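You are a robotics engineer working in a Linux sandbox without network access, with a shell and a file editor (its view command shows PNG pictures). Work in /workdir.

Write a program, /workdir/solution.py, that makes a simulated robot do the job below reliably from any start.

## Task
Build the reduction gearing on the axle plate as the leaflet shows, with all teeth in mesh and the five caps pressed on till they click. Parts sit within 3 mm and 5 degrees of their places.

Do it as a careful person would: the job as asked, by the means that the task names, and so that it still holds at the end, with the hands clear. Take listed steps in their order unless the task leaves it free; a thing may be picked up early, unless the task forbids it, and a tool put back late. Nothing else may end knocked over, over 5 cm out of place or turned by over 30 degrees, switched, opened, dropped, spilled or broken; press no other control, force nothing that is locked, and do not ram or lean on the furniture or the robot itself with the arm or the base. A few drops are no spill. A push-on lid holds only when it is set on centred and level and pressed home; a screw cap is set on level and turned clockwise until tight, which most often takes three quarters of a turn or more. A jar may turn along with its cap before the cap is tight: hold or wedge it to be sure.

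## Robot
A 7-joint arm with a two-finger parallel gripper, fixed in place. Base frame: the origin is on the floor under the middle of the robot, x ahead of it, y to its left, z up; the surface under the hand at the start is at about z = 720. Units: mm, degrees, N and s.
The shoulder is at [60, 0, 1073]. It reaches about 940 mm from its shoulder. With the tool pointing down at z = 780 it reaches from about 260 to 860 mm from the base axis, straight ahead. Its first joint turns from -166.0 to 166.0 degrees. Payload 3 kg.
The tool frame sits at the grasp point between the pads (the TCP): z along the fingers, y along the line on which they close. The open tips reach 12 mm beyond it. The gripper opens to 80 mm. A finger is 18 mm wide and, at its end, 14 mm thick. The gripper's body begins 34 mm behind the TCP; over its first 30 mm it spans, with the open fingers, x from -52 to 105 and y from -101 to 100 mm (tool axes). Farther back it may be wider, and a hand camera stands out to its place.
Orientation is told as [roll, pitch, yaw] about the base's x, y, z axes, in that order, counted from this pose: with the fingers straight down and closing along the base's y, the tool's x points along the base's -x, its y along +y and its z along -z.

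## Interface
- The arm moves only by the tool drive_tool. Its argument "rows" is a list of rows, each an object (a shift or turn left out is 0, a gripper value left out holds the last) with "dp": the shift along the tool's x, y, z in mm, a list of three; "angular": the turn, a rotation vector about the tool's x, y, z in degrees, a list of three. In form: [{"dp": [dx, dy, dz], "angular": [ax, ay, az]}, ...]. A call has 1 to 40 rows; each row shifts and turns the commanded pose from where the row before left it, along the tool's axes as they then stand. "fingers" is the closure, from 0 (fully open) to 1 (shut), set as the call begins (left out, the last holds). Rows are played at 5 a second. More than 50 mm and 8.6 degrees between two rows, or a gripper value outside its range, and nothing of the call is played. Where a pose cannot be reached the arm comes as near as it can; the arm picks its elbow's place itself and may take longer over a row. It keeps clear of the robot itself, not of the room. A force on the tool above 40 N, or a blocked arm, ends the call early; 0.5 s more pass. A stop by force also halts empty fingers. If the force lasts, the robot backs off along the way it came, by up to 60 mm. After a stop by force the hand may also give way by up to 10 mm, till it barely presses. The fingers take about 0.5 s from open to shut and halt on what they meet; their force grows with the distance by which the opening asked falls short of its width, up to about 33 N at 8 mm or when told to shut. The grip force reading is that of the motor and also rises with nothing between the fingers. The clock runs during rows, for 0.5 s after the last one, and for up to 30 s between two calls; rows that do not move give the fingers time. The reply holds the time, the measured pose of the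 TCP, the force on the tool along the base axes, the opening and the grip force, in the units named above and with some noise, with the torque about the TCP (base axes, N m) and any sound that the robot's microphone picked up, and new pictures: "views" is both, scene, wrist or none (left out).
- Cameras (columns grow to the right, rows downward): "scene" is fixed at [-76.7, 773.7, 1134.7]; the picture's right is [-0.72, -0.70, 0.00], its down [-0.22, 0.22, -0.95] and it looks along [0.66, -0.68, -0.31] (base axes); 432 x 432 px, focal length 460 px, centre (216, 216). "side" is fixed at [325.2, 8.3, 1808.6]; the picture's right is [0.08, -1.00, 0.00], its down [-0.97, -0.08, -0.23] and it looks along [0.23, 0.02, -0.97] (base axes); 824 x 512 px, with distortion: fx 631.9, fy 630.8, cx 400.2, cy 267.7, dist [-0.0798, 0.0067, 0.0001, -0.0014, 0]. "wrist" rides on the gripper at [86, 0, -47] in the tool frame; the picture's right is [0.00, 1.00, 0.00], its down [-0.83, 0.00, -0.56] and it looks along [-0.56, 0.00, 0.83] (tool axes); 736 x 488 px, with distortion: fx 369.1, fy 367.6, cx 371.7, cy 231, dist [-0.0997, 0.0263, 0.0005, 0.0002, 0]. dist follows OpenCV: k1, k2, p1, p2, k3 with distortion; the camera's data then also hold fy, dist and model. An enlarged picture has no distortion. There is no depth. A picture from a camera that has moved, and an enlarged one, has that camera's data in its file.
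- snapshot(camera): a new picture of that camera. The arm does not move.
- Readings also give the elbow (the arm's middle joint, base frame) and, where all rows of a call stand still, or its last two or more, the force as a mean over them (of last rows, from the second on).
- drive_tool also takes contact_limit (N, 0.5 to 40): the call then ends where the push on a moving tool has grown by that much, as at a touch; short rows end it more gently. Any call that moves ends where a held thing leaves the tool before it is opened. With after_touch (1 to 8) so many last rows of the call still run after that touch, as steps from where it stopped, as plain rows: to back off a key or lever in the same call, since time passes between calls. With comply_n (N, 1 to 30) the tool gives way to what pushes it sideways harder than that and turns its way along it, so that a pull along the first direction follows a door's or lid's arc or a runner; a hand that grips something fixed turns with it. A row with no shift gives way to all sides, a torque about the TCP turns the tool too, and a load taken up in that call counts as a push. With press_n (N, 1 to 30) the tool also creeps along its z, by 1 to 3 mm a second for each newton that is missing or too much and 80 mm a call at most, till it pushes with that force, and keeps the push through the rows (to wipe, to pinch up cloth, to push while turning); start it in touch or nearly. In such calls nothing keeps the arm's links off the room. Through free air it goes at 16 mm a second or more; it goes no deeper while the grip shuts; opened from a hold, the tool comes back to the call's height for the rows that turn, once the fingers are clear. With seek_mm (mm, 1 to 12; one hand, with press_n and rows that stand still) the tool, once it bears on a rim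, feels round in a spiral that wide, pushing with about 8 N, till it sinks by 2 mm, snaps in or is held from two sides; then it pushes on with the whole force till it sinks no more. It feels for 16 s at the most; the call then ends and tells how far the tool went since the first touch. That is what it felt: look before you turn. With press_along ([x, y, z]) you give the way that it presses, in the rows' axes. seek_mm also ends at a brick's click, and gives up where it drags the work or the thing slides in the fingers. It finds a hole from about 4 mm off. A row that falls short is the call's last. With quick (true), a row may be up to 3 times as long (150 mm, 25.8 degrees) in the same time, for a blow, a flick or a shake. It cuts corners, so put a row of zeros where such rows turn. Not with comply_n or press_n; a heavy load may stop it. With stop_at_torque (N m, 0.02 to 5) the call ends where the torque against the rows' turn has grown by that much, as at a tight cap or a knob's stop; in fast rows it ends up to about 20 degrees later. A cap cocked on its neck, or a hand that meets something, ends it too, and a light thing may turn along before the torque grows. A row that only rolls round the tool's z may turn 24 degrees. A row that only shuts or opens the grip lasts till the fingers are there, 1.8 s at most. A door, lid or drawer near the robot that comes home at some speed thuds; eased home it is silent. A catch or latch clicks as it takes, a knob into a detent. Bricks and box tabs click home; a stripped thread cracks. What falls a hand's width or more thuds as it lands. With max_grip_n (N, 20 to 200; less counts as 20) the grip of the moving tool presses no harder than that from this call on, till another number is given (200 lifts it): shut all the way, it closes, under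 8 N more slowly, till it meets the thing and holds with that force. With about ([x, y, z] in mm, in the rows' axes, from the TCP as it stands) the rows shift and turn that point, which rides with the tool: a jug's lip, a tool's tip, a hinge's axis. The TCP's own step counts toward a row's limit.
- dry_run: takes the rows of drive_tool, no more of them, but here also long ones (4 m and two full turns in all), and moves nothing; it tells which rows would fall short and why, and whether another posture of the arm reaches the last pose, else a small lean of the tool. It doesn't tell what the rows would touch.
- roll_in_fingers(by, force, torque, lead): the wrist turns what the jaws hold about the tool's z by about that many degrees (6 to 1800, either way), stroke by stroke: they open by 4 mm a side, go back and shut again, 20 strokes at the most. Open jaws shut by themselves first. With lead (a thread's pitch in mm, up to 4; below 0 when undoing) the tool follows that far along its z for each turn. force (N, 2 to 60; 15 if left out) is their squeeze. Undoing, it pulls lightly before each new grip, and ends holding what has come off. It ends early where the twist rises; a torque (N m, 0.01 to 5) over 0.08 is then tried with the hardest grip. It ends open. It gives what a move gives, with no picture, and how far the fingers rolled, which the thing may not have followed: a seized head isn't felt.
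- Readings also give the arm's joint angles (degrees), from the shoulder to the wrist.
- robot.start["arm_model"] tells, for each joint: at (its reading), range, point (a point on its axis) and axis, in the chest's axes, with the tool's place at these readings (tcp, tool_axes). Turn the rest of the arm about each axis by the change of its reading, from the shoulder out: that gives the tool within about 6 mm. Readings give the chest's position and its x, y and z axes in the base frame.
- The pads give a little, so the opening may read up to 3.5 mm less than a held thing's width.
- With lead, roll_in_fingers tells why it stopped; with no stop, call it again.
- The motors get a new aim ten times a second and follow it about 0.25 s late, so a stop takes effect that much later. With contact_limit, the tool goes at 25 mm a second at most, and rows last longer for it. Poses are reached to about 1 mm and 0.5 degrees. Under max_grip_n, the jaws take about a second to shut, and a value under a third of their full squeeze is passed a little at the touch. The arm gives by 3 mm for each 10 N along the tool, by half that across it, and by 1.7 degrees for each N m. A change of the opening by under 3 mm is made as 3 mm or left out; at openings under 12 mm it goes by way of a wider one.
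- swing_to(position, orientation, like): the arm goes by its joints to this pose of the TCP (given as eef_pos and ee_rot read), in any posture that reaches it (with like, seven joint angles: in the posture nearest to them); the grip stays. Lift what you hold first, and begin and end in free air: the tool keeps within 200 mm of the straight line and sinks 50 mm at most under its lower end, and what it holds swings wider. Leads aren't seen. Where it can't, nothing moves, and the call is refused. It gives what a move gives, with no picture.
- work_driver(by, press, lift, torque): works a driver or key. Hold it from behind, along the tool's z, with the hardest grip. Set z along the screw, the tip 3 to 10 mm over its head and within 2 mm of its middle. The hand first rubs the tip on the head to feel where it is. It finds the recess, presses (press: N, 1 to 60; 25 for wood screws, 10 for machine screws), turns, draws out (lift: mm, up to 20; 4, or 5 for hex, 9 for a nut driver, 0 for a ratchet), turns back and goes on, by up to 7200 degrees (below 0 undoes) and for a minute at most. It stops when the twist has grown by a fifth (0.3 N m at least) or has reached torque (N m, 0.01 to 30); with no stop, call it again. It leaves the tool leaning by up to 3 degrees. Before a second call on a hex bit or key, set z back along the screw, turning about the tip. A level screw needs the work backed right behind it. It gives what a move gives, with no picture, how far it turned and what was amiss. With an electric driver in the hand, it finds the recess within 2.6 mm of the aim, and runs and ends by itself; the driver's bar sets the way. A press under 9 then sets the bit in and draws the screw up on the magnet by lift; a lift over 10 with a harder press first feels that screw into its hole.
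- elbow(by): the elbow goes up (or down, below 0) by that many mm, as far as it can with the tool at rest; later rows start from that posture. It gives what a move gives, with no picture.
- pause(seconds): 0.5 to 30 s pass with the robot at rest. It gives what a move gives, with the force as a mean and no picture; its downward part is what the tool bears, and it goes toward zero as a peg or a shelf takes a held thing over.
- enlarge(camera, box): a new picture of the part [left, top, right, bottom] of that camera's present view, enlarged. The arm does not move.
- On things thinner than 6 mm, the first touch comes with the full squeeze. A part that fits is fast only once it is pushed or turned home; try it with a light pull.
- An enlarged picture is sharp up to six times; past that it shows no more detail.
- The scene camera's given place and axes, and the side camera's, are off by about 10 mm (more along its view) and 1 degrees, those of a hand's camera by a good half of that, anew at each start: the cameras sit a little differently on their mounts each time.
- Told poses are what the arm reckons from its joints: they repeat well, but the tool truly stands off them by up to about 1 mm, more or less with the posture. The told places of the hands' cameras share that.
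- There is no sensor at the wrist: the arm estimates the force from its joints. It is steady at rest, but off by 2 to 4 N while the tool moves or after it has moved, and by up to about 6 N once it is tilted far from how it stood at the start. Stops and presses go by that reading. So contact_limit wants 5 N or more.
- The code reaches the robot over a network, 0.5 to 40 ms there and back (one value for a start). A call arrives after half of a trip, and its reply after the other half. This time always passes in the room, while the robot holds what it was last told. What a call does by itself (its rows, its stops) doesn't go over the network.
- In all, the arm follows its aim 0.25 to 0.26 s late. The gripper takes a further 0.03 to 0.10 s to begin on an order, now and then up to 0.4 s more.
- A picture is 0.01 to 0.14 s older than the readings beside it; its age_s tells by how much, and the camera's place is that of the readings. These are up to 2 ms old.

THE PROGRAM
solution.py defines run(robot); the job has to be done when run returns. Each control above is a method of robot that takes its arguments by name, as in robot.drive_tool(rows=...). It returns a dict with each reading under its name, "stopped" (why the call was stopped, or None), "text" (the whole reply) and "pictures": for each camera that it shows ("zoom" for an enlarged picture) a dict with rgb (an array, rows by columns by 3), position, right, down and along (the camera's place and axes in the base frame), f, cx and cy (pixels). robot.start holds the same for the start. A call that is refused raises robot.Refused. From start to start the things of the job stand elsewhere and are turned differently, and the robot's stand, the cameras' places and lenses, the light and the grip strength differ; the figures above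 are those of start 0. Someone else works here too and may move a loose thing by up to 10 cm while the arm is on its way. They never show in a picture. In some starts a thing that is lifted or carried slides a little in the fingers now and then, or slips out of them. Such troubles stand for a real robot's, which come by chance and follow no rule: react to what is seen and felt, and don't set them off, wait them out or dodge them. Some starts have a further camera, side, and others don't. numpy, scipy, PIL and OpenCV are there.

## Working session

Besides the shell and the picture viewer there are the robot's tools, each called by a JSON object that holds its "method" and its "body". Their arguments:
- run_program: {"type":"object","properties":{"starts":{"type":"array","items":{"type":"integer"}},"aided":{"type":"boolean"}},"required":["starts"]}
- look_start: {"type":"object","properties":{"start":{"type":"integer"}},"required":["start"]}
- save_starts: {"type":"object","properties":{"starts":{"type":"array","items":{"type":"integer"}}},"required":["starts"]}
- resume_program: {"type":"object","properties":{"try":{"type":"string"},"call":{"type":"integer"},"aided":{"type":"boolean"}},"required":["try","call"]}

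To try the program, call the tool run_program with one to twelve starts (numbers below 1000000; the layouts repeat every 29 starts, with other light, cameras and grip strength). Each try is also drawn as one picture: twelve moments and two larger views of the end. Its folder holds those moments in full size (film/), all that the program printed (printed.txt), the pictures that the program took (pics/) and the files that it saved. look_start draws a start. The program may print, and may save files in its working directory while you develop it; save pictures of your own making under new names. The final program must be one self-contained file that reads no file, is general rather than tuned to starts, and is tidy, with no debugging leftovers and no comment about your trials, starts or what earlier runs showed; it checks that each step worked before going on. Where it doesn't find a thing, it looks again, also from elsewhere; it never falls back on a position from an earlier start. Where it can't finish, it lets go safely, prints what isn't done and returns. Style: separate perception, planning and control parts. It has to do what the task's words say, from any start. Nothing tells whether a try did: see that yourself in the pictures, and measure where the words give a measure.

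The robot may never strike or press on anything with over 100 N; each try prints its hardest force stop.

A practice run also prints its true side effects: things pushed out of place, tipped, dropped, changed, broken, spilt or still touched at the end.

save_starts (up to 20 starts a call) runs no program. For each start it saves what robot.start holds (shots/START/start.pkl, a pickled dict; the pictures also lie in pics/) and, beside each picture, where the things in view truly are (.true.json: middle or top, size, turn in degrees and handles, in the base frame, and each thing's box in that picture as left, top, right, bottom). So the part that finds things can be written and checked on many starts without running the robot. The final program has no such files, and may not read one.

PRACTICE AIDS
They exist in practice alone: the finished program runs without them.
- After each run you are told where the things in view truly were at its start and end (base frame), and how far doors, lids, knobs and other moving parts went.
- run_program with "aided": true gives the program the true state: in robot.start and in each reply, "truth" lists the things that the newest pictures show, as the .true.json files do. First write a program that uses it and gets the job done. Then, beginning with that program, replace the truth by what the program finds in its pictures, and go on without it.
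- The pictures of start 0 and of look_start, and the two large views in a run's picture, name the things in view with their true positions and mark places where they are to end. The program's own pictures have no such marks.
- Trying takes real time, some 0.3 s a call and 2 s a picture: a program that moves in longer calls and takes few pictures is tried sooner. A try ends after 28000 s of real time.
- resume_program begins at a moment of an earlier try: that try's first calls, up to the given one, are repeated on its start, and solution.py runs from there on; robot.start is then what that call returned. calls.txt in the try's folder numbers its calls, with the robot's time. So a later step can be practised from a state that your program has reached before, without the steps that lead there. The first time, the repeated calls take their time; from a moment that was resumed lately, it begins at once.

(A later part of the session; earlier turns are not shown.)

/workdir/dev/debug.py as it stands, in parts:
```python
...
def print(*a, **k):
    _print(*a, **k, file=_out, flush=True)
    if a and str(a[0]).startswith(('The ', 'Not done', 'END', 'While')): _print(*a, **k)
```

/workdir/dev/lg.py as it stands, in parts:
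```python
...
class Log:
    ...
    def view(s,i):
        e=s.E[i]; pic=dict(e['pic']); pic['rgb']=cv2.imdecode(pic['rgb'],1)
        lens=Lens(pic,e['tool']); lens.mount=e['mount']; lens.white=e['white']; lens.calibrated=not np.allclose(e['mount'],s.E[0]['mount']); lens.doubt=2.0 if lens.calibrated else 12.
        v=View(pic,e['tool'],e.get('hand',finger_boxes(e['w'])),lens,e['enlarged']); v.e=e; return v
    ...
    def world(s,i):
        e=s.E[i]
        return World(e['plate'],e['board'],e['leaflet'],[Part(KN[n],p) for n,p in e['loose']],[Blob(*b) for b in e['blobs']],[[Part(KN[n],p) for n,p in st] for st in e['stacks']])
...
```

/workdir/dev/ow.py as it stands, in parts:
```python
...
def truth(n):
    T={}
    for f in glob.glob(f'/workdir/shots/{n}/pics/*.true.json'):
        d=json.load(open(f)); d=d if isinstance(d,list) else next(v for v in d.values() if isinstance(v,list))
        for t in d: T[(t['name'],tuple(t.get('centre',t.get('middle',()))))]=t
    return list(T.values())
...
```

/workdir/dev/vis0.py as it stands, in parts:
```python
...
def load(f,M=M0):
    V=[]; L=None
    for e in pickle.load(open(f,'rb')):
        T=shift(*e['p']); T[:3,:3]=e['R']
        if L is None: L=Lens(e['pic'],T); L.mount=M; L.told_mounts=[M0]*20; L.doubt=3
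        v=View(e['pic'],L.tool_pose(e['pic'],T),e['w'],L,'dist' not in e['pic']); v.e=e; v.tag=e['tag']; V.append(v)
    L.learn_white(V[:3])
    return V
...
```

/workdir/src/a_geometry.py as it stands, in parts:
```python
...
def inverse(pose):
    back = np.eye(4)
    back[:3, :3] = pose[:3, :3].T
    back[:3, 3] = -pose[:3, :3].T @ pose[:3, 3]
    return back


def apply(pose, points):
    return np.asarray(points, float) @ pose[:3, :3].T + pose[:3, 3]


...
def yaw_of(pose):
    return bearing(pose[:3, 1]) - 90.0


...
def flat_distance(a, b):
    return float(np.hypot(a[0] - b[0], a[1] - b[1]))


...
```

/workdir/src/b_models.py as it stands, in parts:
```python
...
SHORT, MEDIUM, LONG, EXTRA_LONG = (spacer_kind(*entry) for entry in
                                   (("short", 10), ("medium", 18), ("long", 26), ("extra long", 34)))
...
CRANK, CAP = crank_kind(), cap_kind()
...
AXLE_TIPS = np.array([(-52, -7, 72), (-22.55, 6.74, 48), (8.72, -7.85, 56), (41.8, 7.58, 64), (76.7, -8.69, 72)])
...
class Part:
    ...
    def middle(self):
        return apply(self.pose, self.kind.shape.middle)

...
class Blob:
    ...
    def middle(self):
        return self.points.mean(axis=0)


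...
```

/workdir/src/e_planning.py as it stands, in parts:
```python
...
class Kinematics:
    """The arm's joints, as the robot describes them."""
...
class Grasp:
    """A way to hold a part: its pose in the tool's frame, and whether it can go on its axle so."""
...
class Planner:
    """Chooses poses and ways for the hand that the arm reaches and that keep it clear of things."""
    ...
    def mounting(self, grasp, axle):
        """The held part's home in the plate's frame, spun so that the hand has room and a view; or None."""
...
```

{"method": "run_program", "body": {"starts": [0,3,4,5,6,7,11,13], "aided": true}}

```text
start 0: the program ran to its end; ended at 935 s after 651 calls; force stops 0; side effects: none; picture: runs/018_start0/film.png
truly, at the start (base frame, mm): axle plate middle [517.0, 14.0, 756.0], turned 168.0 degrees; short spacer middle [457.0, 301.0, 725.0], turned 34.0 degrees; short spacer middle [799.0, 397.0, 725.0], turned 0.0 degrees; medium spacer middle [399.0, 217.0, 729.0], turned -32.0 degrees; long spacer middle [732.0, 316.0, 733.0], turned -176.0 degrees; extra long spacer middle [712.0, 257.0, 737.0], turned 126.0 degrees; hand crank middle [473.0, 458.0, 749.0], turned -24.0 degrees; red gear middle [655.0, -162.0, 727.0], turned 102.0 degrees; yellow gear middle [540.0, -154.0, 727.0], turned -30.0 degrees; green gear middle [669.0, -278.0, 727.0], turned -170.0 degrees; blue gear middle [690.0, 133.0, 727.0], turned 33.0 degrees; axle cap middle [563.0, 163.0, 727.0], turned -93.0 degrees; axle cap middle [760.0, 87.0, 727.0], turned 95.0 degrees; axle cap middle [707.0, -128.0, 727.0], turned 36.0 degrees; axle cap middle [701.0, -54.0, 727.0], turned -43.0 degrees; axle cap middle [535.0, 126.0, 727.0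], turned 49.0 degrees
truly, at the end (base frame, mm): axle plate middle [517.0, 13.0, 756.0], turned 168.0 degrees; short spacer middle [570.0, 9.0, 738.0], turned -37.0 degrees; short spacer middle [538.0, 2.0, 738.0], turned 113.0 degrees; medium spacer middle [510.0, 23.0, 742.0], turned -45.0 degrees; long spacer middle [475.0, 15.0, 746.0], turned -171.0 degrees; extra long spacer middle [444.0, 37.0, 750.0], turned 132.0 degrees; hand crank middle [582.0, 6.0, 772.0], turned 165.0 degrees; red gear middle [538.0, 2.0, 750.0], turned 109.0 degrees; yellow gear middle [510.0, 23.0, 758.0], turned -60.0 degrees; green gear middle [475.0, 14.0, 766.0], turned 177.0 degrees; blue gear middle [444.0, 38.0, 774.0], turned 10.0 degrees; axle cap middle [538.0, 2.0, 766.0], turned -142.0 degrees; axle cap middle [444.0, 38.0, 790.0], turned 64.0 degrees; axle cap middle [475.0, 14.0, 782.0], turned 14.0 degrees; axle cap middle [510.0, 23.0, 774.0], turned -69.0 degrees; axle cap middle [569.0, 9.0, 790.0], turned 3.0 degrees
END left 0 views 118 real 1044 cpu 74

start 3: the program ran to its end; ended at 2784 s after 1990 calls; force stops 0; side effects: gt cap1 on the floor; picture: runs/018_start3/film.png
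truly, at the start (base frame, mm): axle plate middle [486.0, 275.0, 756.0], turned 1.0 degrees; short spacer middle [544.0, 130.0, 725.0], turned -127.0 degrees; short spacer middle [701.0, 273.0, 725.0], turned -19.0 degrees; medium spacer middle [642.0, 609.0, 729.0], turned 0.0 degrees; long spacer middle [501.0, 427.0, 733.0], turned 16.0 degrees; extra long spacer middle [437.0, 371.0, 737.0], turned -153.0 degrees; hand crank middle [811.0, 461.0, 749.0], turned 58.0 degrees; red gear middle [493.0, 146.0, 727.0], turned -180.0 degrees; yellow gear middle [754.0, -67.0, 727.0], turned -30.0 degrees; green gear middle [506.0, -45.0, 727.0], turned 131.0 degrees; blue gear middle [617.0, -200.0, 727.0], turned -117.0 degrees; axle cap middle [731.0, 375.0, 727.0], turned 124.0 degrees; axle cap middle [637.0, 75.0, 727.0], turned 126.0 degrees; axle cap middle [726.0, 204.0, 727.0], turned -128.0 degrees; axle cap middle [663.0, -117.0, 727.0], turned -112.0 degrees; axle cap middle [403.0, -5.0, 727.0], turned 73.0 degrees
truly, at the end (base frame, mm): axle plate middle [485.0, 273.0, 756.0], turned 2.0 degrees; short spacer middle [433.0, 264.0, 738.0], turned -156.0 degrees; short spacer middle [462.0, 279.0, 738.0], turned -58.0 degrees; medium spacer middle [494.0, 265.0, 742.0], turned -19.0 degrees; long spacer middle [527.0, 282.0, 746.0], turned 27.0 degrees; extra long spacer middle [562.0, 268.0, 750.0], turned -172.0 degrees; hand crank middle [421.0, 264.0, 772.0], turned 0.0 degrees; red gear middle [462.0, 279.0, 750.0], turned 141.0 degrees; yellow gear middle [494.0, 265.0, 758.0], turned -39.0 degrees; green gear middle [526.0, 282.0, 766.0], turned 112.0 degrees; blue gear middle [562.0, 267.0, 774.0], turned -106.0 degrees; axle cap middle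 [731.0, 375.0, 727.0], turned 124.0 degrees; axle cap middle [-1224.0, -489.0, 7.0], turned 152.0 degrees; axle cap middle [726.0, 204.0, 727.0], turned -128.0 degrees; axle cap middle [575.0, 109.0, 727.0], turned -124.0 degrees; axle cap middle [433.0, 264.0, 790.0], turned 52.0 degrees
The long spacer for axle 4: it doesn't go down its axle; looking again.
The long spacer for axle 4: the long spacer is no longer between the fingers; looking again.
The axle cap for axle 2: it doesn't go down its axle; looking again.
The axle cap for axle 2: it doesn't go down its axle; looking again.
The axle cap for axle 2: the hand has no room at the axle; looking again.
The axle cap for axle 2: it doesn't go down its axle; looking again.
The axle cap for axle 2: the axle cap is no longer between the fingers; looking again.
The axle cap for axle 2: it doesn't go down its axle; looking again.
The axle cap for axle 2: the hand has no room at the axle; looking again.
The axle cap for axle 2: the axle cap is no longer between the fingers; looking again.
The axle cap for axle 2: it doesn't go down its axle; looking again.
Not done: the axle cap on axle 2.
Not done: the axle cap on axle 3.
Not done: the axle cap on axle 4.
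Not done: the axle cap on axle 5.
END left 4 views 488 real 3148 cpu 250

start 4: the program ran to its end; ended at 1104 s after 744 calls; force stops 0; side effects: none; picture: runs/018_start4/film.png
truly, at the start (base frame, mm): axle plate middle [654.0, 205.0, 756.0], turned -90.0 degrees; short spacer middle [548.0, 262.0, 725.0], turned 101.0 degrees; short spacer middle [782.0, 296.0, 725.0], turned -16.0 degrees; medium spacer middle [789.0, 463.0, 729.0], turned -33.0 degrees; long spacer middle [549.0, 193.0, 733.0], turned 20.0 degrees; extra long spacer middle [744.0, 286.0, 737.0], turned 54.0 degrees; hand crank middle [699.0, 604.0, 749.0], turned -1.0 degrees; red gear middle [797.0, 23.0, 727.0], turned -70.0 degrees; yellow gear middle [613.0, -189.0, 727.0], turned -23.0 degrees; green gear middle [434.0, -43.0, 727.0], turned 130.0 degrees; blue gear middle [765.0, 218.0, 727.0], turned -85.0 degrees; axle cap middle [715.0, -13.0, 727.0], turned 106.0 degrees; axle cap middle [697.0, -115.0, 727.0], turned -90.0 degrees; axle cap middle [476.0, 143.0, 727.0], turned -160.0 degrees; axle cap middle [749.0, 132.0, 727.0], turned 52.0 degrees; axle cap middle [733.0, 65.0, 727.0], turned -127.0 degrees
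truly, at the end (base frame, mm): axle plate middle [654.0, 205.0, 756.0], turned -90.0 degrees; short spacer middle [647.0, 257.0, 738.0], turned 154.0 degrees; short spacer middle [661.0, 228.0, 738.0], turned -132.0 degrees; medium spacer middle [647.0, 196.0, 742.0], turned 69.0 degrees; long spacer middle [662.0, 163.0, 746.0], turned -180.0 degrees; extra long spacer middle [646.0, 128.0, 750.0], turned -164.0 degrees; hand crank middle [647.0, 269.0, 772.0], turned -90.0 degrees; red gear middle [661.0, 227.0, 750.0], turned -5.0 degrees; yellow gear middle [647.0, 196.0, 758.0], turned 79.0 degrees; green gear middle [662.0, 163.0, 766.0], turned -159.0 degrees; blue gear middle [646.0, 128.0, 774.0], turned -46.0 degrees; axle cap middle [646.0, 196.0, 774.0], turned 175.0 degrees; axle cap middle [661.0, 227.0, 766.0], turned -12.0 degrees; axle cap middle [647.0, 257.0, 790.0], turned -108.0 degrees; axle cap middle [646.0, 128.0, 790.0], turned -164.0 degrees; axle cap middle [662.0, 163.0, 782.0], turned -45.0 degrees
END left 0 views 136 real 1158 cpu 84

start 5: the program ran to its end; ended at 1178 s after 734 calls; force stops 0; side effects: none; picture: runs/018_start5/film.png
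truly, at the start (base frame, mm): axle plate middle [578.0, 128.0, 756.0], turned -94.0 degrees; short spacer middle [528.0, 312.0, 725.0], turned -166.0 degrees; short spacer middle [458.0, 306.0, 725.0], turned 60.0 degrees; medium spacer middle [577.0, 340.0, 735.0], turned -49.0 degrees; long spacer middle [720.0, 234.0, 733.0], turned 172.0 degrees; extra long spacer middle [816.0, 432.0, 737.0], turned -139.0 degrees; hand crank middle [436.0, 59.0, 749.0], turned 50.0 degrees; red gear middle [630.0, -176.0, 727.0], turned -45.0 degrees; yellow gear middle [599.0, -44.0, 727.0], turned -147.0 degrees; green gear middle [440.0, 184.0, 727.0], turned -30.0 degrees; blue gear middle [714.0, 159.0, 727.0], turned -171.0 degrees; axle cap middle [679.0, 71.0, 727.0], turned 92.0 degrees; axle cap middle [755.0, 228.0, 727.0], turned 105.0 degrees; axle cap middle [784.0, -215.0, 727.0], turned 101.0 degrees; axle cap middle [789.0, -87.0, 727.0], turned -126.0 degrees; axle cap middle [711.0, -43.0, 727.0], turned 140.0 degrees
truly, at the end (base frame, mm): axle plate middle [578.0, 128.0, 756.0], turned -94.0 degrees; short spacer middle [577.0, 114.0, 740.0], turned -101.0 degrees; short spacer middle [575.0, 180.0, 738.0], turned 88.0 degrees; medium spacer middle [577.0, 340.0, 735.0], turned -49.0 degrees; long spacer middle [720.0, 234.0, 733.0], turned 172.0 degrees; extra long spacer middle [816.0, 432.0, 737.0], turned -139.0 degrees; hand crank middle [436.0, 59.0, 749.0], turned 50.0 degrees; red gear middle [630.0, -176.0, 727.0], turned -45.0 degrees; yellow gear middle [599.0, -44.0, 727.0], turned -147.0 degrees; green gear middle [440.0, 184.0, 727.0], turned -30.0 degrees; blue gear middle [714.0, 159.0, 727.0], turned -171.0 degrees; axle cap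 middle [455.0, 354.0, 727.0], turned 130.0 degrees; axle cap middle [755.0, 228.0, 727.0], turned 105.0 degrees; axle cap middle [784.0, -215.0, 727.0], turned 101.0 degrees; axle cap middle [789.0, -87.0, 727.0], turned -126.0 degrees; axle cap middle [711.0, -43.0, 727.0], turned 140.0 degrees
The short spacer for axle 2: the hand has no room at the axle; looking again.
The short spacer for axle 2: the hand has no room at the axle; looking again.
The short spacer for axle 2: the short spacer is no longer between the fingers; looking again.
The short spacer for axle 2: the short spacer is no longer between the fingers; looking again.
The short spacer for axle 2: the hand has no room at the axle; looking again.
The short spacer for axle 2: the short spacer is no longer between the fingers; looking again.
The short spacer for axle 2: the hand can't get at it; looking again.
The short spacer for axle 2: the hand can't get at it; looking again.
Not done: the short spacer on axle 2.
Not done: the medium spacer on axle 3.
Not done: the long spacer on axle 4.
Not done: the extra long spacer on axle 5.
Not done: the red gear on axle 2.
Not done: the yellow gear on axle 3.
Not done: the green gear on axle 4.
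Not done: the blue gear on axle 5.
Not done: the hand crank on axle 1.
Not done: the axle cap on axle 1.
Not done: the axle cap on axle 2.
Not done: the axle cap on axle 3.
Not done: the axle cap on axle 4.
Not done: the axle cap on axle 5.
END left 14 views 164 real 1345 cpu 369

start 6: the program ran to its end; ended at 2387 s after 1396 calls; force stops 2, the hardest at 40 N; side effects: none; picture: runs/018_start6/film.png
truly, at the start (base frame, mm): axle plate middle [602.0, 143.0, 756.0], turned -86.0 degrees; short spacer middle [540.0, 443.0, 727.0], turned 77.0 degrees; short spacer middle [461.0, 157.0, 725.0], turned 22.0 degrees; medium spacer middle [797.0, 236.0, 729.0], turned 171.0 degrees; long spacer middle [565.0, 294.0, 733.0], turned -28.0 degrees; extra long spacer middle [512.0, 55.0, 737.0], turned 130.0 degrees; hand crank middle [754.0, 340.0, 749.0], turned -42.0 degrees; red gear middle [734.0, -141.0, 727.0], turned -98.0 degrees; yellow gear middle [724.0, 25.0, 727.0], turned 0.0 degrees; green gear middle [674.0, -250.0, 727.0], turned 5.0 degrees; blue gear middle [744.0, 151.0, 727.0], turned -130.0 degrees; axle cap middle [783.0, -50.0, 727.0], turned -4.0 degrees; axle cap middle [699.0, 306.0, 727.0], turned 80.0 degrees; axle cap middle [422.0, -87.0, 727.0], turned -12.0 degrees; axle cap middle [752.0, -61.0, 727.0], turned -88.0 degrees; axle cap middle [533.0, -97.0, 727.0], turned 36.0 degrees
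truly, at the end (base frame, mm): axle plate middle [602.0, 143.0, 756.0], turned -86.0 degrees; short spacer middle [591.0, 195.0, 738.0], turned 78.0 degrees; medium spacer middle [595.0, 133.0, 742.0], turned -82.0 degrees; long spacer middle [613.0, 102.0, 746.0], turned 68.0 degrees; extra long spacer middle [599.0, 66.0, 750.0], turned -75.0 degrees; hand crank middle [729.0, 322.0, 730.0], turned -85.0 degrees; red gear middle [607.0, 166.0, 750.0], turned -1.0 degrees; yellow gear middle [595.0, 134.0, 758.0], turned 83.0 degrees; green gear middle [613.0, 102.0, 766.0], turned 115.0 degrees; blue gear middle [599.0, 66.0, 774.0], turned -69.0 degrees; axle cap middle [783.0, -50.0, 727.0], turned -4.0 degrees; axle cap middle [699.0, 306.0, 727.0], turned 80.0 degrees; axle cap middle [422.0, -87.0, 727.0], turned -12.0 degrees; axle cap middle [752.0, -61.0, 727.0], turned -88.0 degrees; axle cap middle [533.0, -97.0, 727.0], turned 36.0 degrees; leaflet middle [930.0, 191.0, 853.0], turned -90.0 degrees
The hand crank for axle 1: the hand crank is no longer between the fingers; looking again.
The hand crank for axle 1: none is seen; looking again.
The hand crank for axle 1: none is seen; looking again.
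The hand crank for axle 1: the fingers don't get round it; looking again.
The hand crank for axle 1: none is seen; looking again.
The hand crank for axle 1: none is seen; looking again.
The hand crank for axle 1: the fingers don't get round it; looking again.
The hand crank for axle 1: none is seen; looking again.
The hand crank for axle 1: none is seen; looking again.
Not done: the hand crank on axle 1.
Not done: the axle cap on axle 1.
Not done: the axle cap on axle 2.
Not done: the axle cap on axle 3.
Not done: the axle cap on axle 4.
Not done: the axle cap on axle 5.
END left 6 views 321 real 2160 cpu 362

start 7: the program ran to its end; ended at 1431 s after 912 calls; force stops 0; side effects: none; picture: runs/018_start7/film.png
truly, at the start (base frame, mm): axle plate middle [649.0, 114.0, 756.0], turned -89.0 degrees; short spacer middle [741.0, 195.0, 725.0], turned 154.0 degrees; short spacer middle [795.0, 422.0, 725.0], turned 51.0 degrees; medium spacer middle [573.0, 444.0, 729.0], turned 175.0 degrees; long spacer middle [486.0, 425.0, 733.0], turned -18.0 degrees; extra long spacer middle [730.0, 434.0, 743.0], turned 154.0 degrees; hand crank middle [625.0, 398.0, 755.0], turned 4.0 degrees; red gear middle [467.0, 122.0, 727.0], turned -36.0 degrees; yellow gear middle [762.0, 85.0, 727.0], turned -144.0 degrees; green gear middle [739.0, -96.0, 727.0], turned -78.0 degrees; blue gear middle [485.0, -48.0, 727.0], turned -146.0 degrees; axle cap middle [795.0, -124.0, 727.0], turned 98.0 degrees; axle cap middle [716.0, -168.0, 727.0], turned 90.0 degrees; axle cap middle [809.0, 218.0, 727.0], turned 176.0 degrees; axle cap middle [555.0, -109.0, 727.0], turned -106.0 degrees; axle cap middle [695.0, -323.0, 727.0], turned 133.0 degrees
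truly, at the end (base frame, mm): axle plate middle [649.0, 114.0, 756.0], turned -89.0 degrees; short spacer middle [640.0, 166.0, 738.0], turned -157.0 degrees; short spacer middle [503.0, 289.0, 725.0], turned -76.0 degrees; medium spacer middle [573.0, 444.0, 729.0], turned 175.0 degrees; long spacer middle [486.0, 425.0, 733.0], turned -18.0 degrees; extra long spacer middle [730.0, 434.0, 743.0], turned 154.0 degrees; hand crank middle [625.0, 398.0, 755.0], turned 4.0 degrees; red gear middle [467.0, 122.0, 727.0], turned -36.0 degrees; yellow gear middle [762.0, 85.0, 727.0], turned -144.0 degrees; green gear middle [739.0, -96.0, 727.0], turned -78.0 degrees; blue gear middle [485.0, -48.0, 727.0], turned -146.0 degrees; axle cap middle [795.0, -124.0, 727.0], turned 98.0 degrees; axle cap middle [716.0, -168.0, 727.0], turned 90.0 degrees; axle cap middle [809.0, 218.0, 727.0], turned 176.0 degrees; axle cap middle [555.0, -109.0, 727.0], turned -106.0 degrees; axle cap middle [695.0, -323.0, 727.0], turned 133.0 degrees
The short spacer for axle 2: the fingers don't get round it; looking again.
The short spacer for axle 2: the fingers don't get round it; looking again.
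The short spacer for axle 2: the hand has no room at the axle; looking again.
The short spacer for axle 2: the hand has no room at the axle; looking again.
The short spacer for axle 2: the hand has no room at the axle; looking again.
The short spacer for axle 2: the hand has no room at the axle; looking again.
The short spacer for axle 2: the hand has no room at the axle; looking again.
The short spacer for axle 2: the hand has no room at the axle; looking again.
Not done: the short spacer on axle 2.
Not done: the medium spacer on axle 3.
Not done: the long spacer on axle 4.
Not done: the extra long spacer on axle 5.
Not done: the red gear on axle 2.
Not done: the yellow gear on axle 3.
Not done: the green gear on axle 4.
Not done: the blue gear on axle 5.
Not done: the hand crank on axle 1.
Not done: the axle cap on axle 1.
Not done: the axle cap on axle 2.
Not done: the axle cap on axle 3.
Not done: the axle cap on axle 4.
Not done: the axle cap on axle 5.
END left 14 views 198 real 1504 cpu 217

start 11: the program ran to its end; ended at 1927 s after 1302 calls; force stops 0; side effects: gt cap3 on the floor; picture: runs/018_start11/film.png
truly, at the start (base frame, mm): axle plate middle [458.0, 205.0, 756.0], turned 7.0 degrees; short spacer middle [507.0, 451.0, 725.0], turned -108.0 degrees; short spacer middle [580.0, 367.0, 731.0], turned 108.0 degrees; medium spacer middle [770.0, 232.0, 729.0], turned -20.0 degrees; long spacer middle [624.0, 225.0, 733.0], turned -103.0 degrees; extra long spacer middle [566.0, 304.0, 737.0], turned -122.0 degrees; hand crank middle [692.0, 457.0, 733.0], turned -137.0 degrees; red gear middle [788.0, -133.0, 727.0], turned 88.0 degrees; yellow gear middle [608.0, -145.0, 727.0], turned 8.0 degrees; green gear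 middle [813.0, -62.0, 727.0], turned -86.0 degrees; blue gear middle [470.0, -6.0, 727.0], turned -169.0 degrees; axle cap middle [668.0, 242.0, 727.0], turned 46.0 degrees; axle cap middle [627.0, 185.0, 727.0], turned 48.0 degrees; axle cap middle [594.0, -88.0, 727.0], turned 97.0 degrees; axle cap middle [520.0, -112.0, 727.0], turned 68.0 degrees; axle cap middle [740.0, -57.0, 727.0], turned 106.0 degrees
truly, at the end (base frame, mm): axle plate middle [458.0, 205.0, 756.0], turned 7.0 degrees; short spacer middle [408.0, 191.0, 738.0], turned -166.0 degrees; short spacer middle [435.0, 208.0, 738.0], turned 75.0 degrees; medium spacer middle [468.0, 198.0, 742.0], turned 10.0 degrees; long spacer middle [499.0, 218.0, 746.0], turned -36.0 degrees; extra long spacer middle [535.0, 206.0, 750.0], turned -120.0 degrees; hand crank middle [395.0, 189.0, 772.0], turned 9.0 degrees; red gear middle [435.0, 209.0, 750.0], turned 93.0 degrees; yellow gear middle [468.0, 198.0, 758.0], turned 29.0 degrees; green gear middle [498.0, 218.0, 766.0], turned -123.0 degrees; blue gear middle [535.0, 206.0, 774.0], turned 176.0 degrees; axle cap middle [668.0, 242.0, 727.0], turned 46.0 degrees; axle cap middle [434.0, 375.0, 727.0], turned 39.0 degrees; axle cap middle [771.0, 122.0, 727.0], turned -35.0 degrees; axle cap middle [654.0, -367.0, 7.0], turned 40.0 degrees; axle cap middle [740.0, -57.0, 727.0], turned 106.0 degrees
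The long spacer for axle 4: the long spacer is no longer between the fingers; looking again.
The axle cap for axle 1: the hand has no room at the axle; looking again.
The axle cap for axle 1: the hand has no room at the axle; looking again.
The axle cap for axle 1: the axle cap is no longer between the fingers; looking again.
The axle cap for axle 1: the hand has no room at the axle; looking again.
The axle cap for axle 1: the hand has no room at the axle; looking again.
The axle cap for axle 1: the hand has no room at the axle; looking again.
The axle cap for axle 1: the axle cap is no longer between the fingers; looking again.
The axle cap for axle 1: the hand has no room at the axle; looking again.
The axle cap for axle 1: the hand has no room at the axle; looking again.
Not done: the axle cap on axle 1.
Not done: the axle cap on axle 2.
Not done: the axle cap on axle 3.
Not done: the axle cap on axle 4.
Not done: the axle cap on axle 5.
END left 5 views 280 real 2062 cpu 199

start 13: the program ran to its end; ended at 1594 s after 1011 calls; force stops 0; side effects: none; picture: runs/018_start13/film.png
truly, at the start (base frame, mm): axle plate middle [573.0, -54.0, 756.0], turned 8.0 degrees; short spacer middle [893.0, 264.0, 725.0], turned -7.0 degrees; short spacer middle [531.0, 237.0, 725.0], turned -14.0 degrees; medium spacer middle [776.0, 75.0, 729.0], turned 58.0 degrees; long spacer middle [717.0, 87.0, 733.0], turned -124.0 degrees; extra long spacer middle [669.0, 402.0, 737.0], turned 118.0 degrees; hand crank middle [845.0, 296.0, 749.0], turned 82.0 degrees; red gear middle [699.0, -393.0, 727.0], turned 111.0 degrees; yellow gear middle [618.0, -420.0, 727.0], turned -115.0 degrees; green gear middle [742.0, -267.0, 727.0], turned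 132.0 degrees; blue gear middle [792.0, -67.0, 727.0], turned 25.0 degrees; axle cap middle [848.0, 82.0, 727.0], turned -15.0 degrees; axle cap middle [792.0, 5.0, 727.0], turned -63.0 degrees; axle cap middle [854.0, -24.0, 727.0], turned -67.0 degrees; axle cap middle [815.0, -288.0, 727.0], turned -13.0 degrees; axle cap middle [813.0, -211.0, 727.0], turned 104.0 degrees
truly, at the end (base frame, mm): axle plate middle [573.0, -54.0, 756.0], turned 8.0 degrees; short spacer middle [550.0, -51.0, 738.0], turned 76.0 degrees; medium spacer middle [583.0, -61.0, 742.0], turned 74.0 degrees; long spacer middle [614.0, -41.0, 746.0], turned -114.0 degrees; extra long spacer middle [651.0, -52.0, 750.0], turned 132.0 degrees; hand crank middle [510.0, -70.0, 772.0], turned 9.0 degrees; red gear middle [550.0, -51.0, 750.0], turned 147.0 degrees; yellow gear middle [583.0, -61.0, 758.0], turned -98.0 degrees; green gear middle [614.0, -41.0, 766.0], turned -14.0 degrees; blue gear middle [651.0, -52.0, 774.0], turned 16.0 degrees; axle cap middle [583.0, -61.0, 774.0], turned -34.0 degrees; axle cap middle [523.0, -69.0, 791.0], turned -73.0 degrees; axle cap middle [614.0, -41.0, 782.0], turned -104.0 degrees; axle cap middle [651.0, -52.0, 790.0], turned -30.0 degrees; axle cap middle [550.0, -51.0, 766.0], turned 97.0 degrees; peg board middle [720.0, 250.0, 735.0], turned -90.0 degrees
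The short spacer for axle 2: the short spacer is no longer between the fingers; looking again.
The green gear for axle 4: the green gear is no longer between the fingers; looking again.
END left 0 views 190 real 1827 cpu 341
```

```bash
cd /workdir; grep -h -B4 "left the tool" runs/018*/out.txt | grep -v "pregrasp\|^--" | cut -c1-170 | sed 's/stopped in row/row/; s/the commanded pose is now the measured one//' | grep "STOP\| grip \|grasp" | head -60; echo; sed -n '/STEP long spacer/,/STEP extra/p' runs/018_start3/out.txt | cut -c1-130 | head -30
```

```text
  grasp True 2.9 34 [ 0.   0.  20.8] 0 15.2
  grip 15.1 [ 0.02 -0.25 -0.65]
  STOP row 8: the held thing left the tool;  [604.8, 225.3, 831.2] [0.3, -0.1, 0.9]
  grip 14.2 [ 0.13  0.01 -0.7 ]
  STOP row 12: the held thing left the tool;  [505.6, -401.6, 1030.4] [2.5, 0.5, 0.5]
  grip 13.9 [ 0.08 -0.21 -0.4 ]
  STOP row 6: the held thing left the tool;  [654.6, 76.5, 1030.5] [1.2, -0.1, -1.7]
  grasp False 9.0 34 [-9.9  0.  13.1] 44 6.4
  grip 15.0 [ 0.27 -0.17 -0.29]
  STOP row 20: the held thing left the tool;  [739.0, 172.6, 831.5] [-1.2, 1.6, -0.4]
  grasp True 5.8 45.3 [ 0.   0.  18.6] 0 6.9
  grip 26.2 [ 0.43 -0.51 -0.5 ]
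  STOP row 6: the held thing left the tool;  [692.3, -137.5, 830.9] [-1.7, 0.3, -1.0]
  STOP row 25: the held thing left the tool;  [530.5, 186.8, 889.9] [4.2, -2.4, 2.7]
  STOP row 8: the held thing left the tool;  [554.1, -72.2, 1029.6] [3.0, -0.1, -1.0]
  grip 14.2 [ 0.28  0.24 -0.7 ]
  STOP row 14: the held thing left the tool;  [595.8, 60.9, 925.6] [1.1, -0.5, -0.6]
  grip 15.2 [ 0.09 -0.08 -0.6 ]
  STOP row 7: the held thing left the tool;  [502.7, -232.5, 1030.4] [-1.6, -1.2, -2.2]
  grasp False 6.3 34 [ 4.6  0.  10.1] 12 9.5
  grip 14.8 [ 0.2  -0.11  0.67]
  STOP row 13: the held thing left the tool;  [519.0, -265.5, 773.8] [-1.9, -0.6, -1.7]
  grip 14.8 [ 0.42 -0.11 -0.4 ]
  STOP row 22: the held thing left the tool;  [546.5, 113.6, 866.4] [-1.8, 1.1, -2.5]
  grasp True 2.9 36 [ 0.   0.  33.8] 0 15.3
  grip 18.0 [-0.1  -0.06 -0.05]
  STOP row 4: the held thing left the tool;  [763.6, 332.2, 788.2] [-0.2, 0.2, -1.1]

STEP long spacer 3
  grasp True 2.7 34 [ 0.   0.  20.8] 0 15.2
#91   pregrasp [2.53 0.49 0.  ] -0.0 1.29
  grip 15.1 [0.46 0.14 0.65]
#92   held [0.02 0.13 0.15] [-0.   0.3  0. ] 0.6 15.1
#93   plate [-0.23 -0.11  0.24] 722.7 1.21 0.73
  down [ 0.5  0.8 48.9] [ 2.2 -0.4  1.4] 15.1
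#94   held [-0.49  0.08  0.06] [ 0.1 -0.5  0. ] 0.62 15.1
  height 47.8 tip 51.0
#95   held [-0.14 -0.    0.06] [-0.  -0.1 -0. ] 0.62 15.1
#96   plate [0.01 0.15 0.11] 722.8 1.11 0.74
  down [ 0.2  0.6 48.8] [1.4 0.6 2.7] 14.9
#97   held [ 0.03 -0.03 -0.19] [-0.  0. -0.] 0.61 14.9
  height 48.0 tip 51.0
#98   held [ 0.    0.01 -0.01] [-0.  0.  0.] 0.63 14.9
#99   plate [-0.27  0.07 -0.09] 722.7 1.2 0.72
  down [ 0.9 -0.1 36.9] [ 1.3 -1.6  0. ] 14.4
#100   held [ 0.53 -0.02 -1.58] [-0.1  0.4  0. ] 0.59 14.4
  height 37.5 tip 51.0
#101   held [ 0.21 -0.02 -0.13] [0. 0. 0.] 0.6 14.4
#102   plate [ 0.13  0.05 -0.01] 722.7 1.17 0.77
  down [ 0.1 -0.6 47.1] [ 1.3 -5.7  1.9] 14.4
#103   held [ 0.1  -0.03 -0.11] [ 0.1 -0.1  0. ] 0.64 14.4
  height 48.0 tip 51.0
#104   held [ 0.06  0.01 -0.06] [ 0.  -0.1 -0. ] 0.63 14.4
#105   plate [ 0.02 -0.18  0.05] 722.7 1.21 0.72
  down [ 1.6 -0.6 41.2] [ 3.6 -2.9  0.6] 14.4
#106   held [-0.05 -0.02 -0.04] [ 0.1 -0.2 -0. ] 0.67 14.4
  height 42.1 tip 51.0
#107   held [-0.05 -0.01 -0.  ] [ 0.  -0.2 -0. ] 0.64 14.4
```

```bash
cd /workdir && cat > /tmp/t.py <<'E'
import sys; sys.path.insert(0,'/workdir/dev')
from lg import *
for r,kind,axle in (('018_start7',SHORT,1),('018_start11',CAP,0)):
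    L=Log(r); i=len(L.E)-1; w=L.world(i); w.blobs=[]; K=Kinematics(L.start); P=Planner(K,w,L.view(i).lens)
    print(r,w.plate[:3,3],yaw_of(w.plate),[(p.kind.name,p.middle.round()) for p in w.loose if flat_distance(p.middle,w.plate[:3,3])<130], w.leaflet[:3,3],w.board[:3,3])
    G=[e['held'][1] for e in L.E if e['held']]; print(np.unique(np.round([g[:3,3] for g in G[-100:]],1),axis=0))
    for z in (13,12.5,12,11.5,11):
        g=G[-1].copy(); g[2,3]=z; print(z,P.mounting(Grasp(kind,kind.waists[0],g,30,True),axle) is not None,end='; ')
E
OMP_NUM_THREADS=1 python /tmp/t.py; grep -A12 "STEP short spacer 1" runs/018_start7/out.txt | cut -c1-150 | head -50
```

```text
018_start7 [648.74015088 114.54786593 723.26767724] -88.39813213476943 [('yellow gear', array([762.,  85., 731.]))] [837.74202353 165.0999484  720.        ] [684.98160734 410.65899123 720.00000114]
[[-0.2  0.   9. ]
 [-0.2  0.   9.3]
 [-0.1  0.   9.4]
 [ 0.1  0.   9.2]
 [ 0.2  0.   9.6]
 [ 0.3  0.   9.3]
 [ 0.5  1.2  9.3]
 [ 0.7  1.3  9.1]
 [ 0.8  1.3  9. ]
 [ 1.   1.3  8.9]]
13 True; 12.5 True; 12 True; 11.5 True; 11 True; 018_start11 [458.47238478 204.89718782 723.29013168] 7.394786432596916 [] [801.67545731 201.50898025 720.        ] [620.7837437  450.8507729  720.00000203]
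[[-0.6  0.  19. ]
 [-0.4  0.  19.1]
 [-0.3  0.   9.2]
 [-0.3 -0.  18.3]
 [-0.2  0.   9.2]
 [-0.1  0.   8.8]
 [-0.1  0.  18.8]
 [-0.1  0.1 21. ]
 [ 0.   0.  33.9]
 [ 0.1  0.   8.6]
 [ 0.1  0.   9.1]
 [ 0.2  0.   8.9]
 [ 0.3  0.1 33.4]]
13 True; 12.5 True; 12 True; 11.5 True; 11 False; STEP short spacer 1
  grasp False 7.5 34 [ 7.3  0.  14. ] 20 6.3
#64   pregrasp [3.34 2.65 0.  ] -0.0 1.18
The short spacer for axle 2: the fingers don't get round it; looking again.
STEP short spacer 1
#77 #78 #79 plate [648.  114.5 722.5] -89.5 0.34
#80 #81 inspect yellow 225 [792. 419. 731.] 2 ('short spacer', array([794.9, 422.8, 727.2]), 722.2, 0) 1.76
  grasp False 10.5 34 [ 7.3  0.  14. ] 20 6.3
#82   pregrasp [3.36 3.04 0.  ] -0.0 1.17
The short spacer for axle 2: the fingers don't get round it; looking again.
STEP short spacer 1
#95 #96 #97 plate [648.9 114.5 723.1] -88.43 0.47
#98 #99 inspect yellow 226 [792. 419. 731.] 2 ('short spacer', array([794.8, 423.1, 727.1]), 722.1, 0) 1.76
  grasp False 13.5 34 [ 7.3 -0.  14. ] 20 6.3
#100   pregrasp [ 2.8   2.12 -0.  ] -0.0 1.08
  grip 14.1 [-1.71  0.42  1.75]
  set down [504. 289. 736.] [ 0.2 18.  16.4] 2 0.0
   at [0.6 0.5 0.6]
#101 #102 inspect yellow 282 [505. 289. 725.] 2 ('short spacer', array([500.7, 288.2, 728.6]), 723.6, 0) 1.49
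STEP short spacer 1
  grasp True 4.0 34 [0.  0.  9.4] 0 10.0
#103   pregrasp [-0.21  0.05  0.  ] -0.0 1.92
  grip 15.0 [-0.22 -0.09 -0.4 ]
The short spacer for axle 2: the hand has no room at the axle; looking again.
STEP short spacer 1
#116 #117 #118 plate [648.8 114.4 723.1] -88.5 0.45
  set down [504. 289. 733.] [ 3.  0. 13.] 0 4.6
   at [ 0.5 -0.3 -0.5]
#119 #120 inspect yellow 282 [505. 289. 729.] 2 ('short spacer', array([504.2, 289.3, 728.3]), 723.3, 0) 1.49
  grasp True 4.0 34 [0.  0.  9.7] 0 9.9
#121   pregrasp [-0.55  0.39  0.  ] -0.0 1.92
  grip 14.2 [-0.24  0.25 -0.4 ]
The short spacer for axle 2: the hand has no room at the axle; looking again.
STEP short spacer 1
#134 #135 #136 plate [648.8 114.3 722.9] -88.55 0.43
  set down [504. 289. 733.] [ 2.8  0.  13. ] 0 4.3
   at [ 0.3 -0.1 -0.6]
#137 #138 inspect yellow 282 [505. 289. 728.] 2 ('short spacer', array([504.1, 289.2, 728.1]), 723.1, 0) 1.43
  grasp True 4.1 34 [0.  0.  9.9] 0 9.9
#139   pregrasp [-0.35  0.2   0.  ] -0.0 1.89
  grip 15.1 [ 0.2  -0.19 -0.3 ]
The short spacer for axle 2: the hand has no room at the axle; looking again.
STEP short spacer 1
#152 #153 #154 plate [648.7 114.3 723.2] -88.43 0.43
#155 #156 inspect yellow 740 [732. 434. 746.] 2 ('extra long spacer', array([729.8, 434.6, 746.2]), 729.2, 0) 1.37
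  set down [504. 289. 733.] [ 2.4  0.  13. ] 0 4.0
   at [ 0.3 -0.1 -0.3]
#157 #158 inspect yellow 282 [504. 288. 728.] 2 ('short spacer', array([503.9, 288.7, 728.2]), 723.2, 0) 1.66
  grasp True 4.0 34 [0.  0.  9.8] 0 9.9
#159   pregrasp [-0.53  0.58  0.  ] -0.0 1.89
```

```bash
cd /workdir && grep -h "^calib" runs/01[78]*/out.txt | cut -c1-200; cat > dev/mv.py <<'E'
import sys; sys.path.insert(0,'/workdir/dev')
from lg import *
for d in sorted(glob.glob('/workdir/runs/%s*'%sys.argv[1])):
    L=Log(os.path.basename(d)); seen={(t['name'],tuple(t['centre'])) for t in L.start.get('truth',[])}; out=[]
    for i,e in enumerate(L.E):
        for t in e['truth'] or []:
            c=np.array(t['centre'])
            if not any(n==t['name'] and np.linalg.norm(c-p)<4 for n,p in seen):
                if any(n==t['name'] for n,p in seen) and flat_distance(c,e['tool'][:3,3])>25: out.append((i,e['tag'],t['name'],t['centre']))
                seen.add((t['name'],tuple(c)))
    print(os.path.basename(d),out[:5])
E
python dev/mv.py 01[78]
```

```text
calibration 7 [ -7.47  -7.8    5.53   0.3    0.64  -0.14  -5.87   3.01 -10.28   0.06   0.03   0.37] 0.11360972581532608 [501.70430184  66.64944192 716.9984978 ]
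calibration 9 [-7.55 -5.24  3.28  0.54  0.69 -0.14 -5.71  2.84 -7.26  0.04  0.09  0.36] 0.1309297024475694 [575.55258483  83.77213684 719.85975312]
calibration 7 [ -0.2    6.88 -14.67   0.11   0.4   -0.22   2.02   2.63  15.94   0.02   0.03   0.33] 0.09321870801092545 [ 521.37796338 -108.32332481  719.41416142]
calibration 9 [-1.47 -2.33 -1.66  0.03 -0.08 -0.02 -1.08  3.65 -0.21 -0.03 -0.   -0.04] 0.1956741348571269 [ 654.36471113 -162.23637972  719.83470036]
calibration 7 [ 0.54  2.   -3.37 -0.11  0.32 -0.31  1.6   0.3   4.62 -0.    0.03  0.4 ] 0.06825790815515223 [470.29741512  -6.45842461 722.92286003]
calibration 9 [ 1.7  -1.19 -9.95  0.02  0.24 -0.17  5.21  6.01  8.73  0.05  0.08  0.25] 0.15481935654405 [ 741.77586082 -267.60195125  719.22629902]
calibration 7 [-1.16  2.17 12.63 -0.16 -0.46 -0.51  0.61 -9.58 -8.77 -0.03 -0.02  0.37] 0.09928615680751701 [492.76853447 145.99746118 722.0445435 ]
calibration 7 [ 3.19  0.76 -2.84  0.02  0.19 -0.39  4.02  0.42  2.78  0.02  0.03  0.38] 0.09022021653428694 [433.6291656  -42.95099045 720.1990567 ]
calibration 7 [ -3.08   6.66  10.33  -0.25  -0.36  -0.12   1.44 -12.48  -4.19  -0.02  -0.01   0.01] 0.08440750909596599 [439.33674893 183.92631597 724.35238675]
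calibration 9 [ 1.83  1.72  4.78  0.23 -0.57  0.04 -1.4  -3.43 -3.8  -0.04  0.02 -0.25] 0.09628901014389314 [ 674.72138967 -249.58732704  720.53527788]
calibration 7 [ 3.15  2.63 -9.99 -0.08 -0.71 -1.2   0.72  3.47 10.07 -0.08 -0.01  0.95] 0.19466135442797466 [485.12573421 -48.61489778 723.15040799]
017_start1 []
017_start8 [(125, 'look_round', 'axle cap', [688.0, -18.0, 727.0])]
018_start0 []
018_start11 [(78, 'look_round', 'long spacer', [607.0, 224.0, 733.0]), (156, 'look_round', 'axle cap', [654.0, -367.0, 7.0]), (233, 'look_round', 'axle cap', [771.0, 122.0, 727.0])]
018_start13 [(63, 'look_round', 'short spacer', [754.0, 206.0, 733.0]), (115, 'look_round', 'green gear', [720.0, -146.0, 727.0]), (135, 'look_at', 'green gear', [569.0, -247.0, 727.0])]
018_start3 [(125, 'look_round', 'long spacer', [333.0, 181.0, 727.0]), (323, 'look_round', 'axle cap', [-1224.0, -489.0, 7.0]), (432, 'look_round', 'axle cap', [666.0, 48.0, 727.0])]
018_start4 []
018_start5 [(73, 'look_at', 'short spacer', [453.0, 353.0, 725.0]), (81, 'look_round', 'short spacer', [272.0, -259.0, 725.0]), (99, 'look_round', 'short spacer', [546.0, -282.0, 725.0]), (129, 'look_round', 'short spacer', [577.0, 114.0, 740.0]), (147, 'look_at', 'axle cap', [455.0, 354.0, 727.0])]
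018_start6 [(97, 'look_round', 'hand crank', [729.0, 322.0, 730.0])]
018_start7 []
```

```bash
cd /workdir && ls runs | tr '\n' ' '; ls runs/018_start3; cat > /tmp/a.py <<'E'
import pickle,glob,numpy as np
for f in sorted(glob.glob('runs/01[1-6]*/log.pkl')+glob.glob('runs/00*/log.pkl')):
    try:
        E=pickle.load(open(f,'rb')); E=[e for e in E if isinstance(e,dict)]
        seen=None; out=[]
        for i,e in enumerate(E):
            T=e.get('truth') or e.get('all') or []
            n=int(f.split('start')[1].split('/')[0])
            if seen is None:
                import sys; sys.path.insert(0,'dev'); from ow import truth; seen={(t['name'],tuple(t['centre'])) for t in truth(n)}
            for t in T:
                if not any(k==t['name'] and np.linalg.norm(np.array(t['centre'])-p)<4 for k,p in seen):
                    if any(k==t['name'] for k,p in seen): out.append((i,t['name'],t['centre']))
                    seen.add((t['name'],tuple(t['centre'])))
        print(f,len(E),out[:3])
    except Exception as x: print(f,x)
E
python /tmp/a.py; df -h /workdir | tail -1; du -sh runs
```

```text
002_start0 003_start0 004_start0 005_start0 006_start0 007_start0 007_start12 007_start8 008_start1 008_start11 008_start13 008_start3 008_start4 008_start6 008_start7 008_start8 009_start1 010_start1 011_start1 012_start1 013_start1 014_start1 015_start13 016_start11 016_start13 016_start3 016_start6 016_start7 017_start1 017_start8 018_start0 018_start11 018_start13 018_start3 018_start4 018_start5 018_start6 018_start7 calls.txt
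film
film.png
log.pkl
out.txt
pics
printed.txt
solution.py
runs/003_start0/log.pkl 0 []
runs/004_start0/log.pkl 19 []
runs/006_start0/log.pkl 14 []
runs/007_start0/log.pkl 28 []
runs/007_start12/log.pkl 28 []
runs/007_start8/log.pkl 28 [(19, 'axle plate', [628.0, 76.0, 756.0]), (19, 'long spacer', [760.0, 160.0, 727.0]), (19, 'axle cap', [787.0, 151.0, 727.0])]
runs/008_start1/log.pkl 6 []
runs/008_start11/log.pkl 9 []
runs/008_start13/log.pkl 6 []
runs/008_start3/log.pkl 6 []
runs/008_start4/log.pkl 6 []
runs/008_start6/log.pkl 10 []
runs/008_start7/log.pkl 6 []
runs/008_start8/log.pkl 6 []
runs/014_start1/log.pkl 7 [(0, 'extra long spacer', [755.0, 190.0, 750.0]), (0, 'hand crank', [615.0, 203.0, 772.0]), (0, 'red gear', [658.0, 214.0, 750.0])]
runs/015_start13/log.pkl 3 []
runs/016_start11/log.pkl 45 []
runs/016_start13/log.pkl 45 []
runs/016_start3/log.pkl 45 []
runs/016_start6/log.pkl 45 []
runs/016_start7/log.pkl 44 []
/dev/vda        252G  4.1G   78G   6% /
2.7G	runs
```

```bash
cd /workdir && cat > /tmp/a.py <<'E'
import pickle,glob,numpy as np
E=pickle.load(open('runs/007_start8/log.pkl','rb'))
for i,e in list(enumerate(E))[15:21]: print(i,e.get('tag'),np.round(e['p']),e.get('r',e.get('rot')), [k for k in e][:12] if i==15 else '')
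E
python /tmp/a.py; grep -n -i "stop" runs/007_start8/printed.txt runs/007_start8/calls.txt | head; grep -n -B3 -A6 "STOP" runs/018_start6/out.txt | cut -c1-220 | head -70
```

```text
15 plate [604. 102. 876.] None ['tag', 'p', 'R', 'q', 'w', 'pic', 'truth', 'T']
16 plate [604. 102. 876.] None 
17 plate [604. 102. 876.] None 
18 plate [604. 102. 876.] None 
19 hand crank [618.  76. 865.] None 
20 hand crank [706. 109. 867.] None 
38-  grip 15.0 [-0.15 -0.3  -0.2 ]
39-#65   held [ 0.39 -0.3  -0.75] [-0.  0. -0.] 0.95 15.0
40-#66   plate [-0.79  0.04  0.51] 720.9 -85.74 0.73
41:  STOP stopped in row 19: the force on the tool passed its limit at 40 N (the readings are from after the stop); the  [607.1, 166.9, 745.9] [0.5, 0.7, 0.3]
42:  STOP stopped in row 2: the force on the tool passed its limit at 40 N (the readings are from after the stop); the c [606.9, 167.1, 745.6] [0.3, -0.1, 1.6]
43-  down [-0.2 -0.   0.6] [ 0.3 -0.1  1.6] 15.2
44-#67   plate [0.07 0.09 0.  ] 720.9 -85.63 0.73
45-  seated [ 0.01 -0.17 -0.1 ] -0.0 0.8
46-STEP medium spacer 2
47-  grasp True 2.7 34 [ 0.  0. 13.] 0 15.1
48-#68   pregrasp [ 0.69 -0.72  0.  ] -0.0 1.81
--
110-  grasp True 2.9 36 [ 0.   0.  33.8] 0 15.3
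111-#96   pregrasp [ 0.46 -0.64  0.  ] 0.2 1.62
112-  grip 18.0 [-0.1  -0.06 -0.05]
113:  STOP stopped in row 4: the held thing left the tool; the commanded pose is now the measured one [763.6, 332.2, 788.2] [-0.2, 0.2, -1.1]
114-The hand crank for axle 1: the hand crank is no longer between the fingers; looking again.
115-STEP hand crank 0
116-#109 #110 #111 plate [602.  143.9 720.3] -85.57 0.6
117-#112 #113 #114 inspect black 3117 [723. 309. 740.] 3 ('hand crank', array([728.3, 314.5, 735.2]), 735.3, 110) 0.52
118-#115 #116 #117 inspect black 1017 [578.  91. 750.] 3 ('hand crank', array([592.8, 101.7, 733.6]), 715.1, 34) 0.27
119-#118 #119 #120 inspect black 654 [858. -28. 768.] 3 ('hand crank', array([869. , -27.2, 769.7]), 741.7, 0) 0.09
```

```bash
cd /workdir && cat > /tmp/a.py <<'E'
import sys; sys.path.insert(0,'/workdir/dev')
from lg import *
for r in ('018_start6','017_start1','017_start8','018_start0','018_start4','018_start13','018_start3'):
    L=Log(r)
    for i,e in enumerate(L.E):
        if e['tag']=='check_plate' and e['held'] and e['held'][0]=='short spacer' and len(e['stacks'][0])==1:
            T=e['tool'].copy(); T[2,3]=745.9; print(r,i,round(yaw_of(T)),apply(inverse(T)@e['plate'],AXLE_TIPS).round(1).tolist(),e['held'][1][2,3].round(1),e['call'])
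E
python /tmp/a.py; grep -n "" runs/018_start6/calls.txt | sed -n '335,350p' | cut -c1-260
```

```text
018_start6 66 -75 [[31.0, -8.6, -46.4], [-0.4, -0.1, -22.5], [-28.7, -19.9, -30.5], [-63.9, -10.5, -38.6], [-95.5, -32.6, -46.6]] 12.0 295
017_start1 94 -5 [[29.2, -13.6, -45.7], [-0.3, 0.0, -21.7], [-31.5, -14.7, -29.7], [-64.6, 0.6, -37.7], [-99.5, -15.7, -45.8]] 12.6 404
017_start8 82 -82 [[31.3, -8.5, -45.3], [-0.2, -0.1, -21.4], [-28.4, -19.9, -29.4], [-63.6, -10.5, -37.5], [-95.1, -32.7, -45.5]] 13.9 348
018_start0 64 -191 [[29.8, -13.3, -46.3], [0.3, 0.4, -22.3], [-30.9, -14.3, -30.3], [-64.0, 1.0, -38.3], [-98.9, -15.4, -46.2]] 12.4 288
018_start4 76 -80 [[31.0, -8.3, -46.2], [-0.4, -0.0, -22.2], [-28.6, -19.9, -30.2], [-63.9, -10.5, -38.2], [-95.3, -32.7, -46.2]] 12.2 325
018_start13 88 8 [[29.7, -14.0, -45.2], [0.3, -0.2, -21.1], [-31.0, -14.8, -29.0], [-64.1, 0.7, -36.9], [-99.0, -15.6, -44.7]] 13.1 408
018_start3 59 11 [[31.6, -8.5, -46.7], [0.1, -0.2, -22.8], [-28.1, -20.0, -30.9], [-63.3, -10.6, -39.0], [-94.8, -32.7, -47.2]] 11.0 253
335:335 533.3 s drive_tool
336:336 538.5 s drive_tool
337:337 539.7 s swing_to
338:338 541.0 s drive_tool
339:339 541.0 s enlarge
340:340 541.1 s enlarge
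341:341 542.0 s drive_tool
342:342 547.3 s drive_tool
343:343 548.4 s drive_tool
344:344 549.9 s drive_tool
345:345 551.0 s drive_tool
346:346 551.1 s enlarge
347:347 552.0 s drive_tool
348:348 558.0 s drive_tool
349:349 559.6 s swing_to
350:350 560.7 s drive_tool
```

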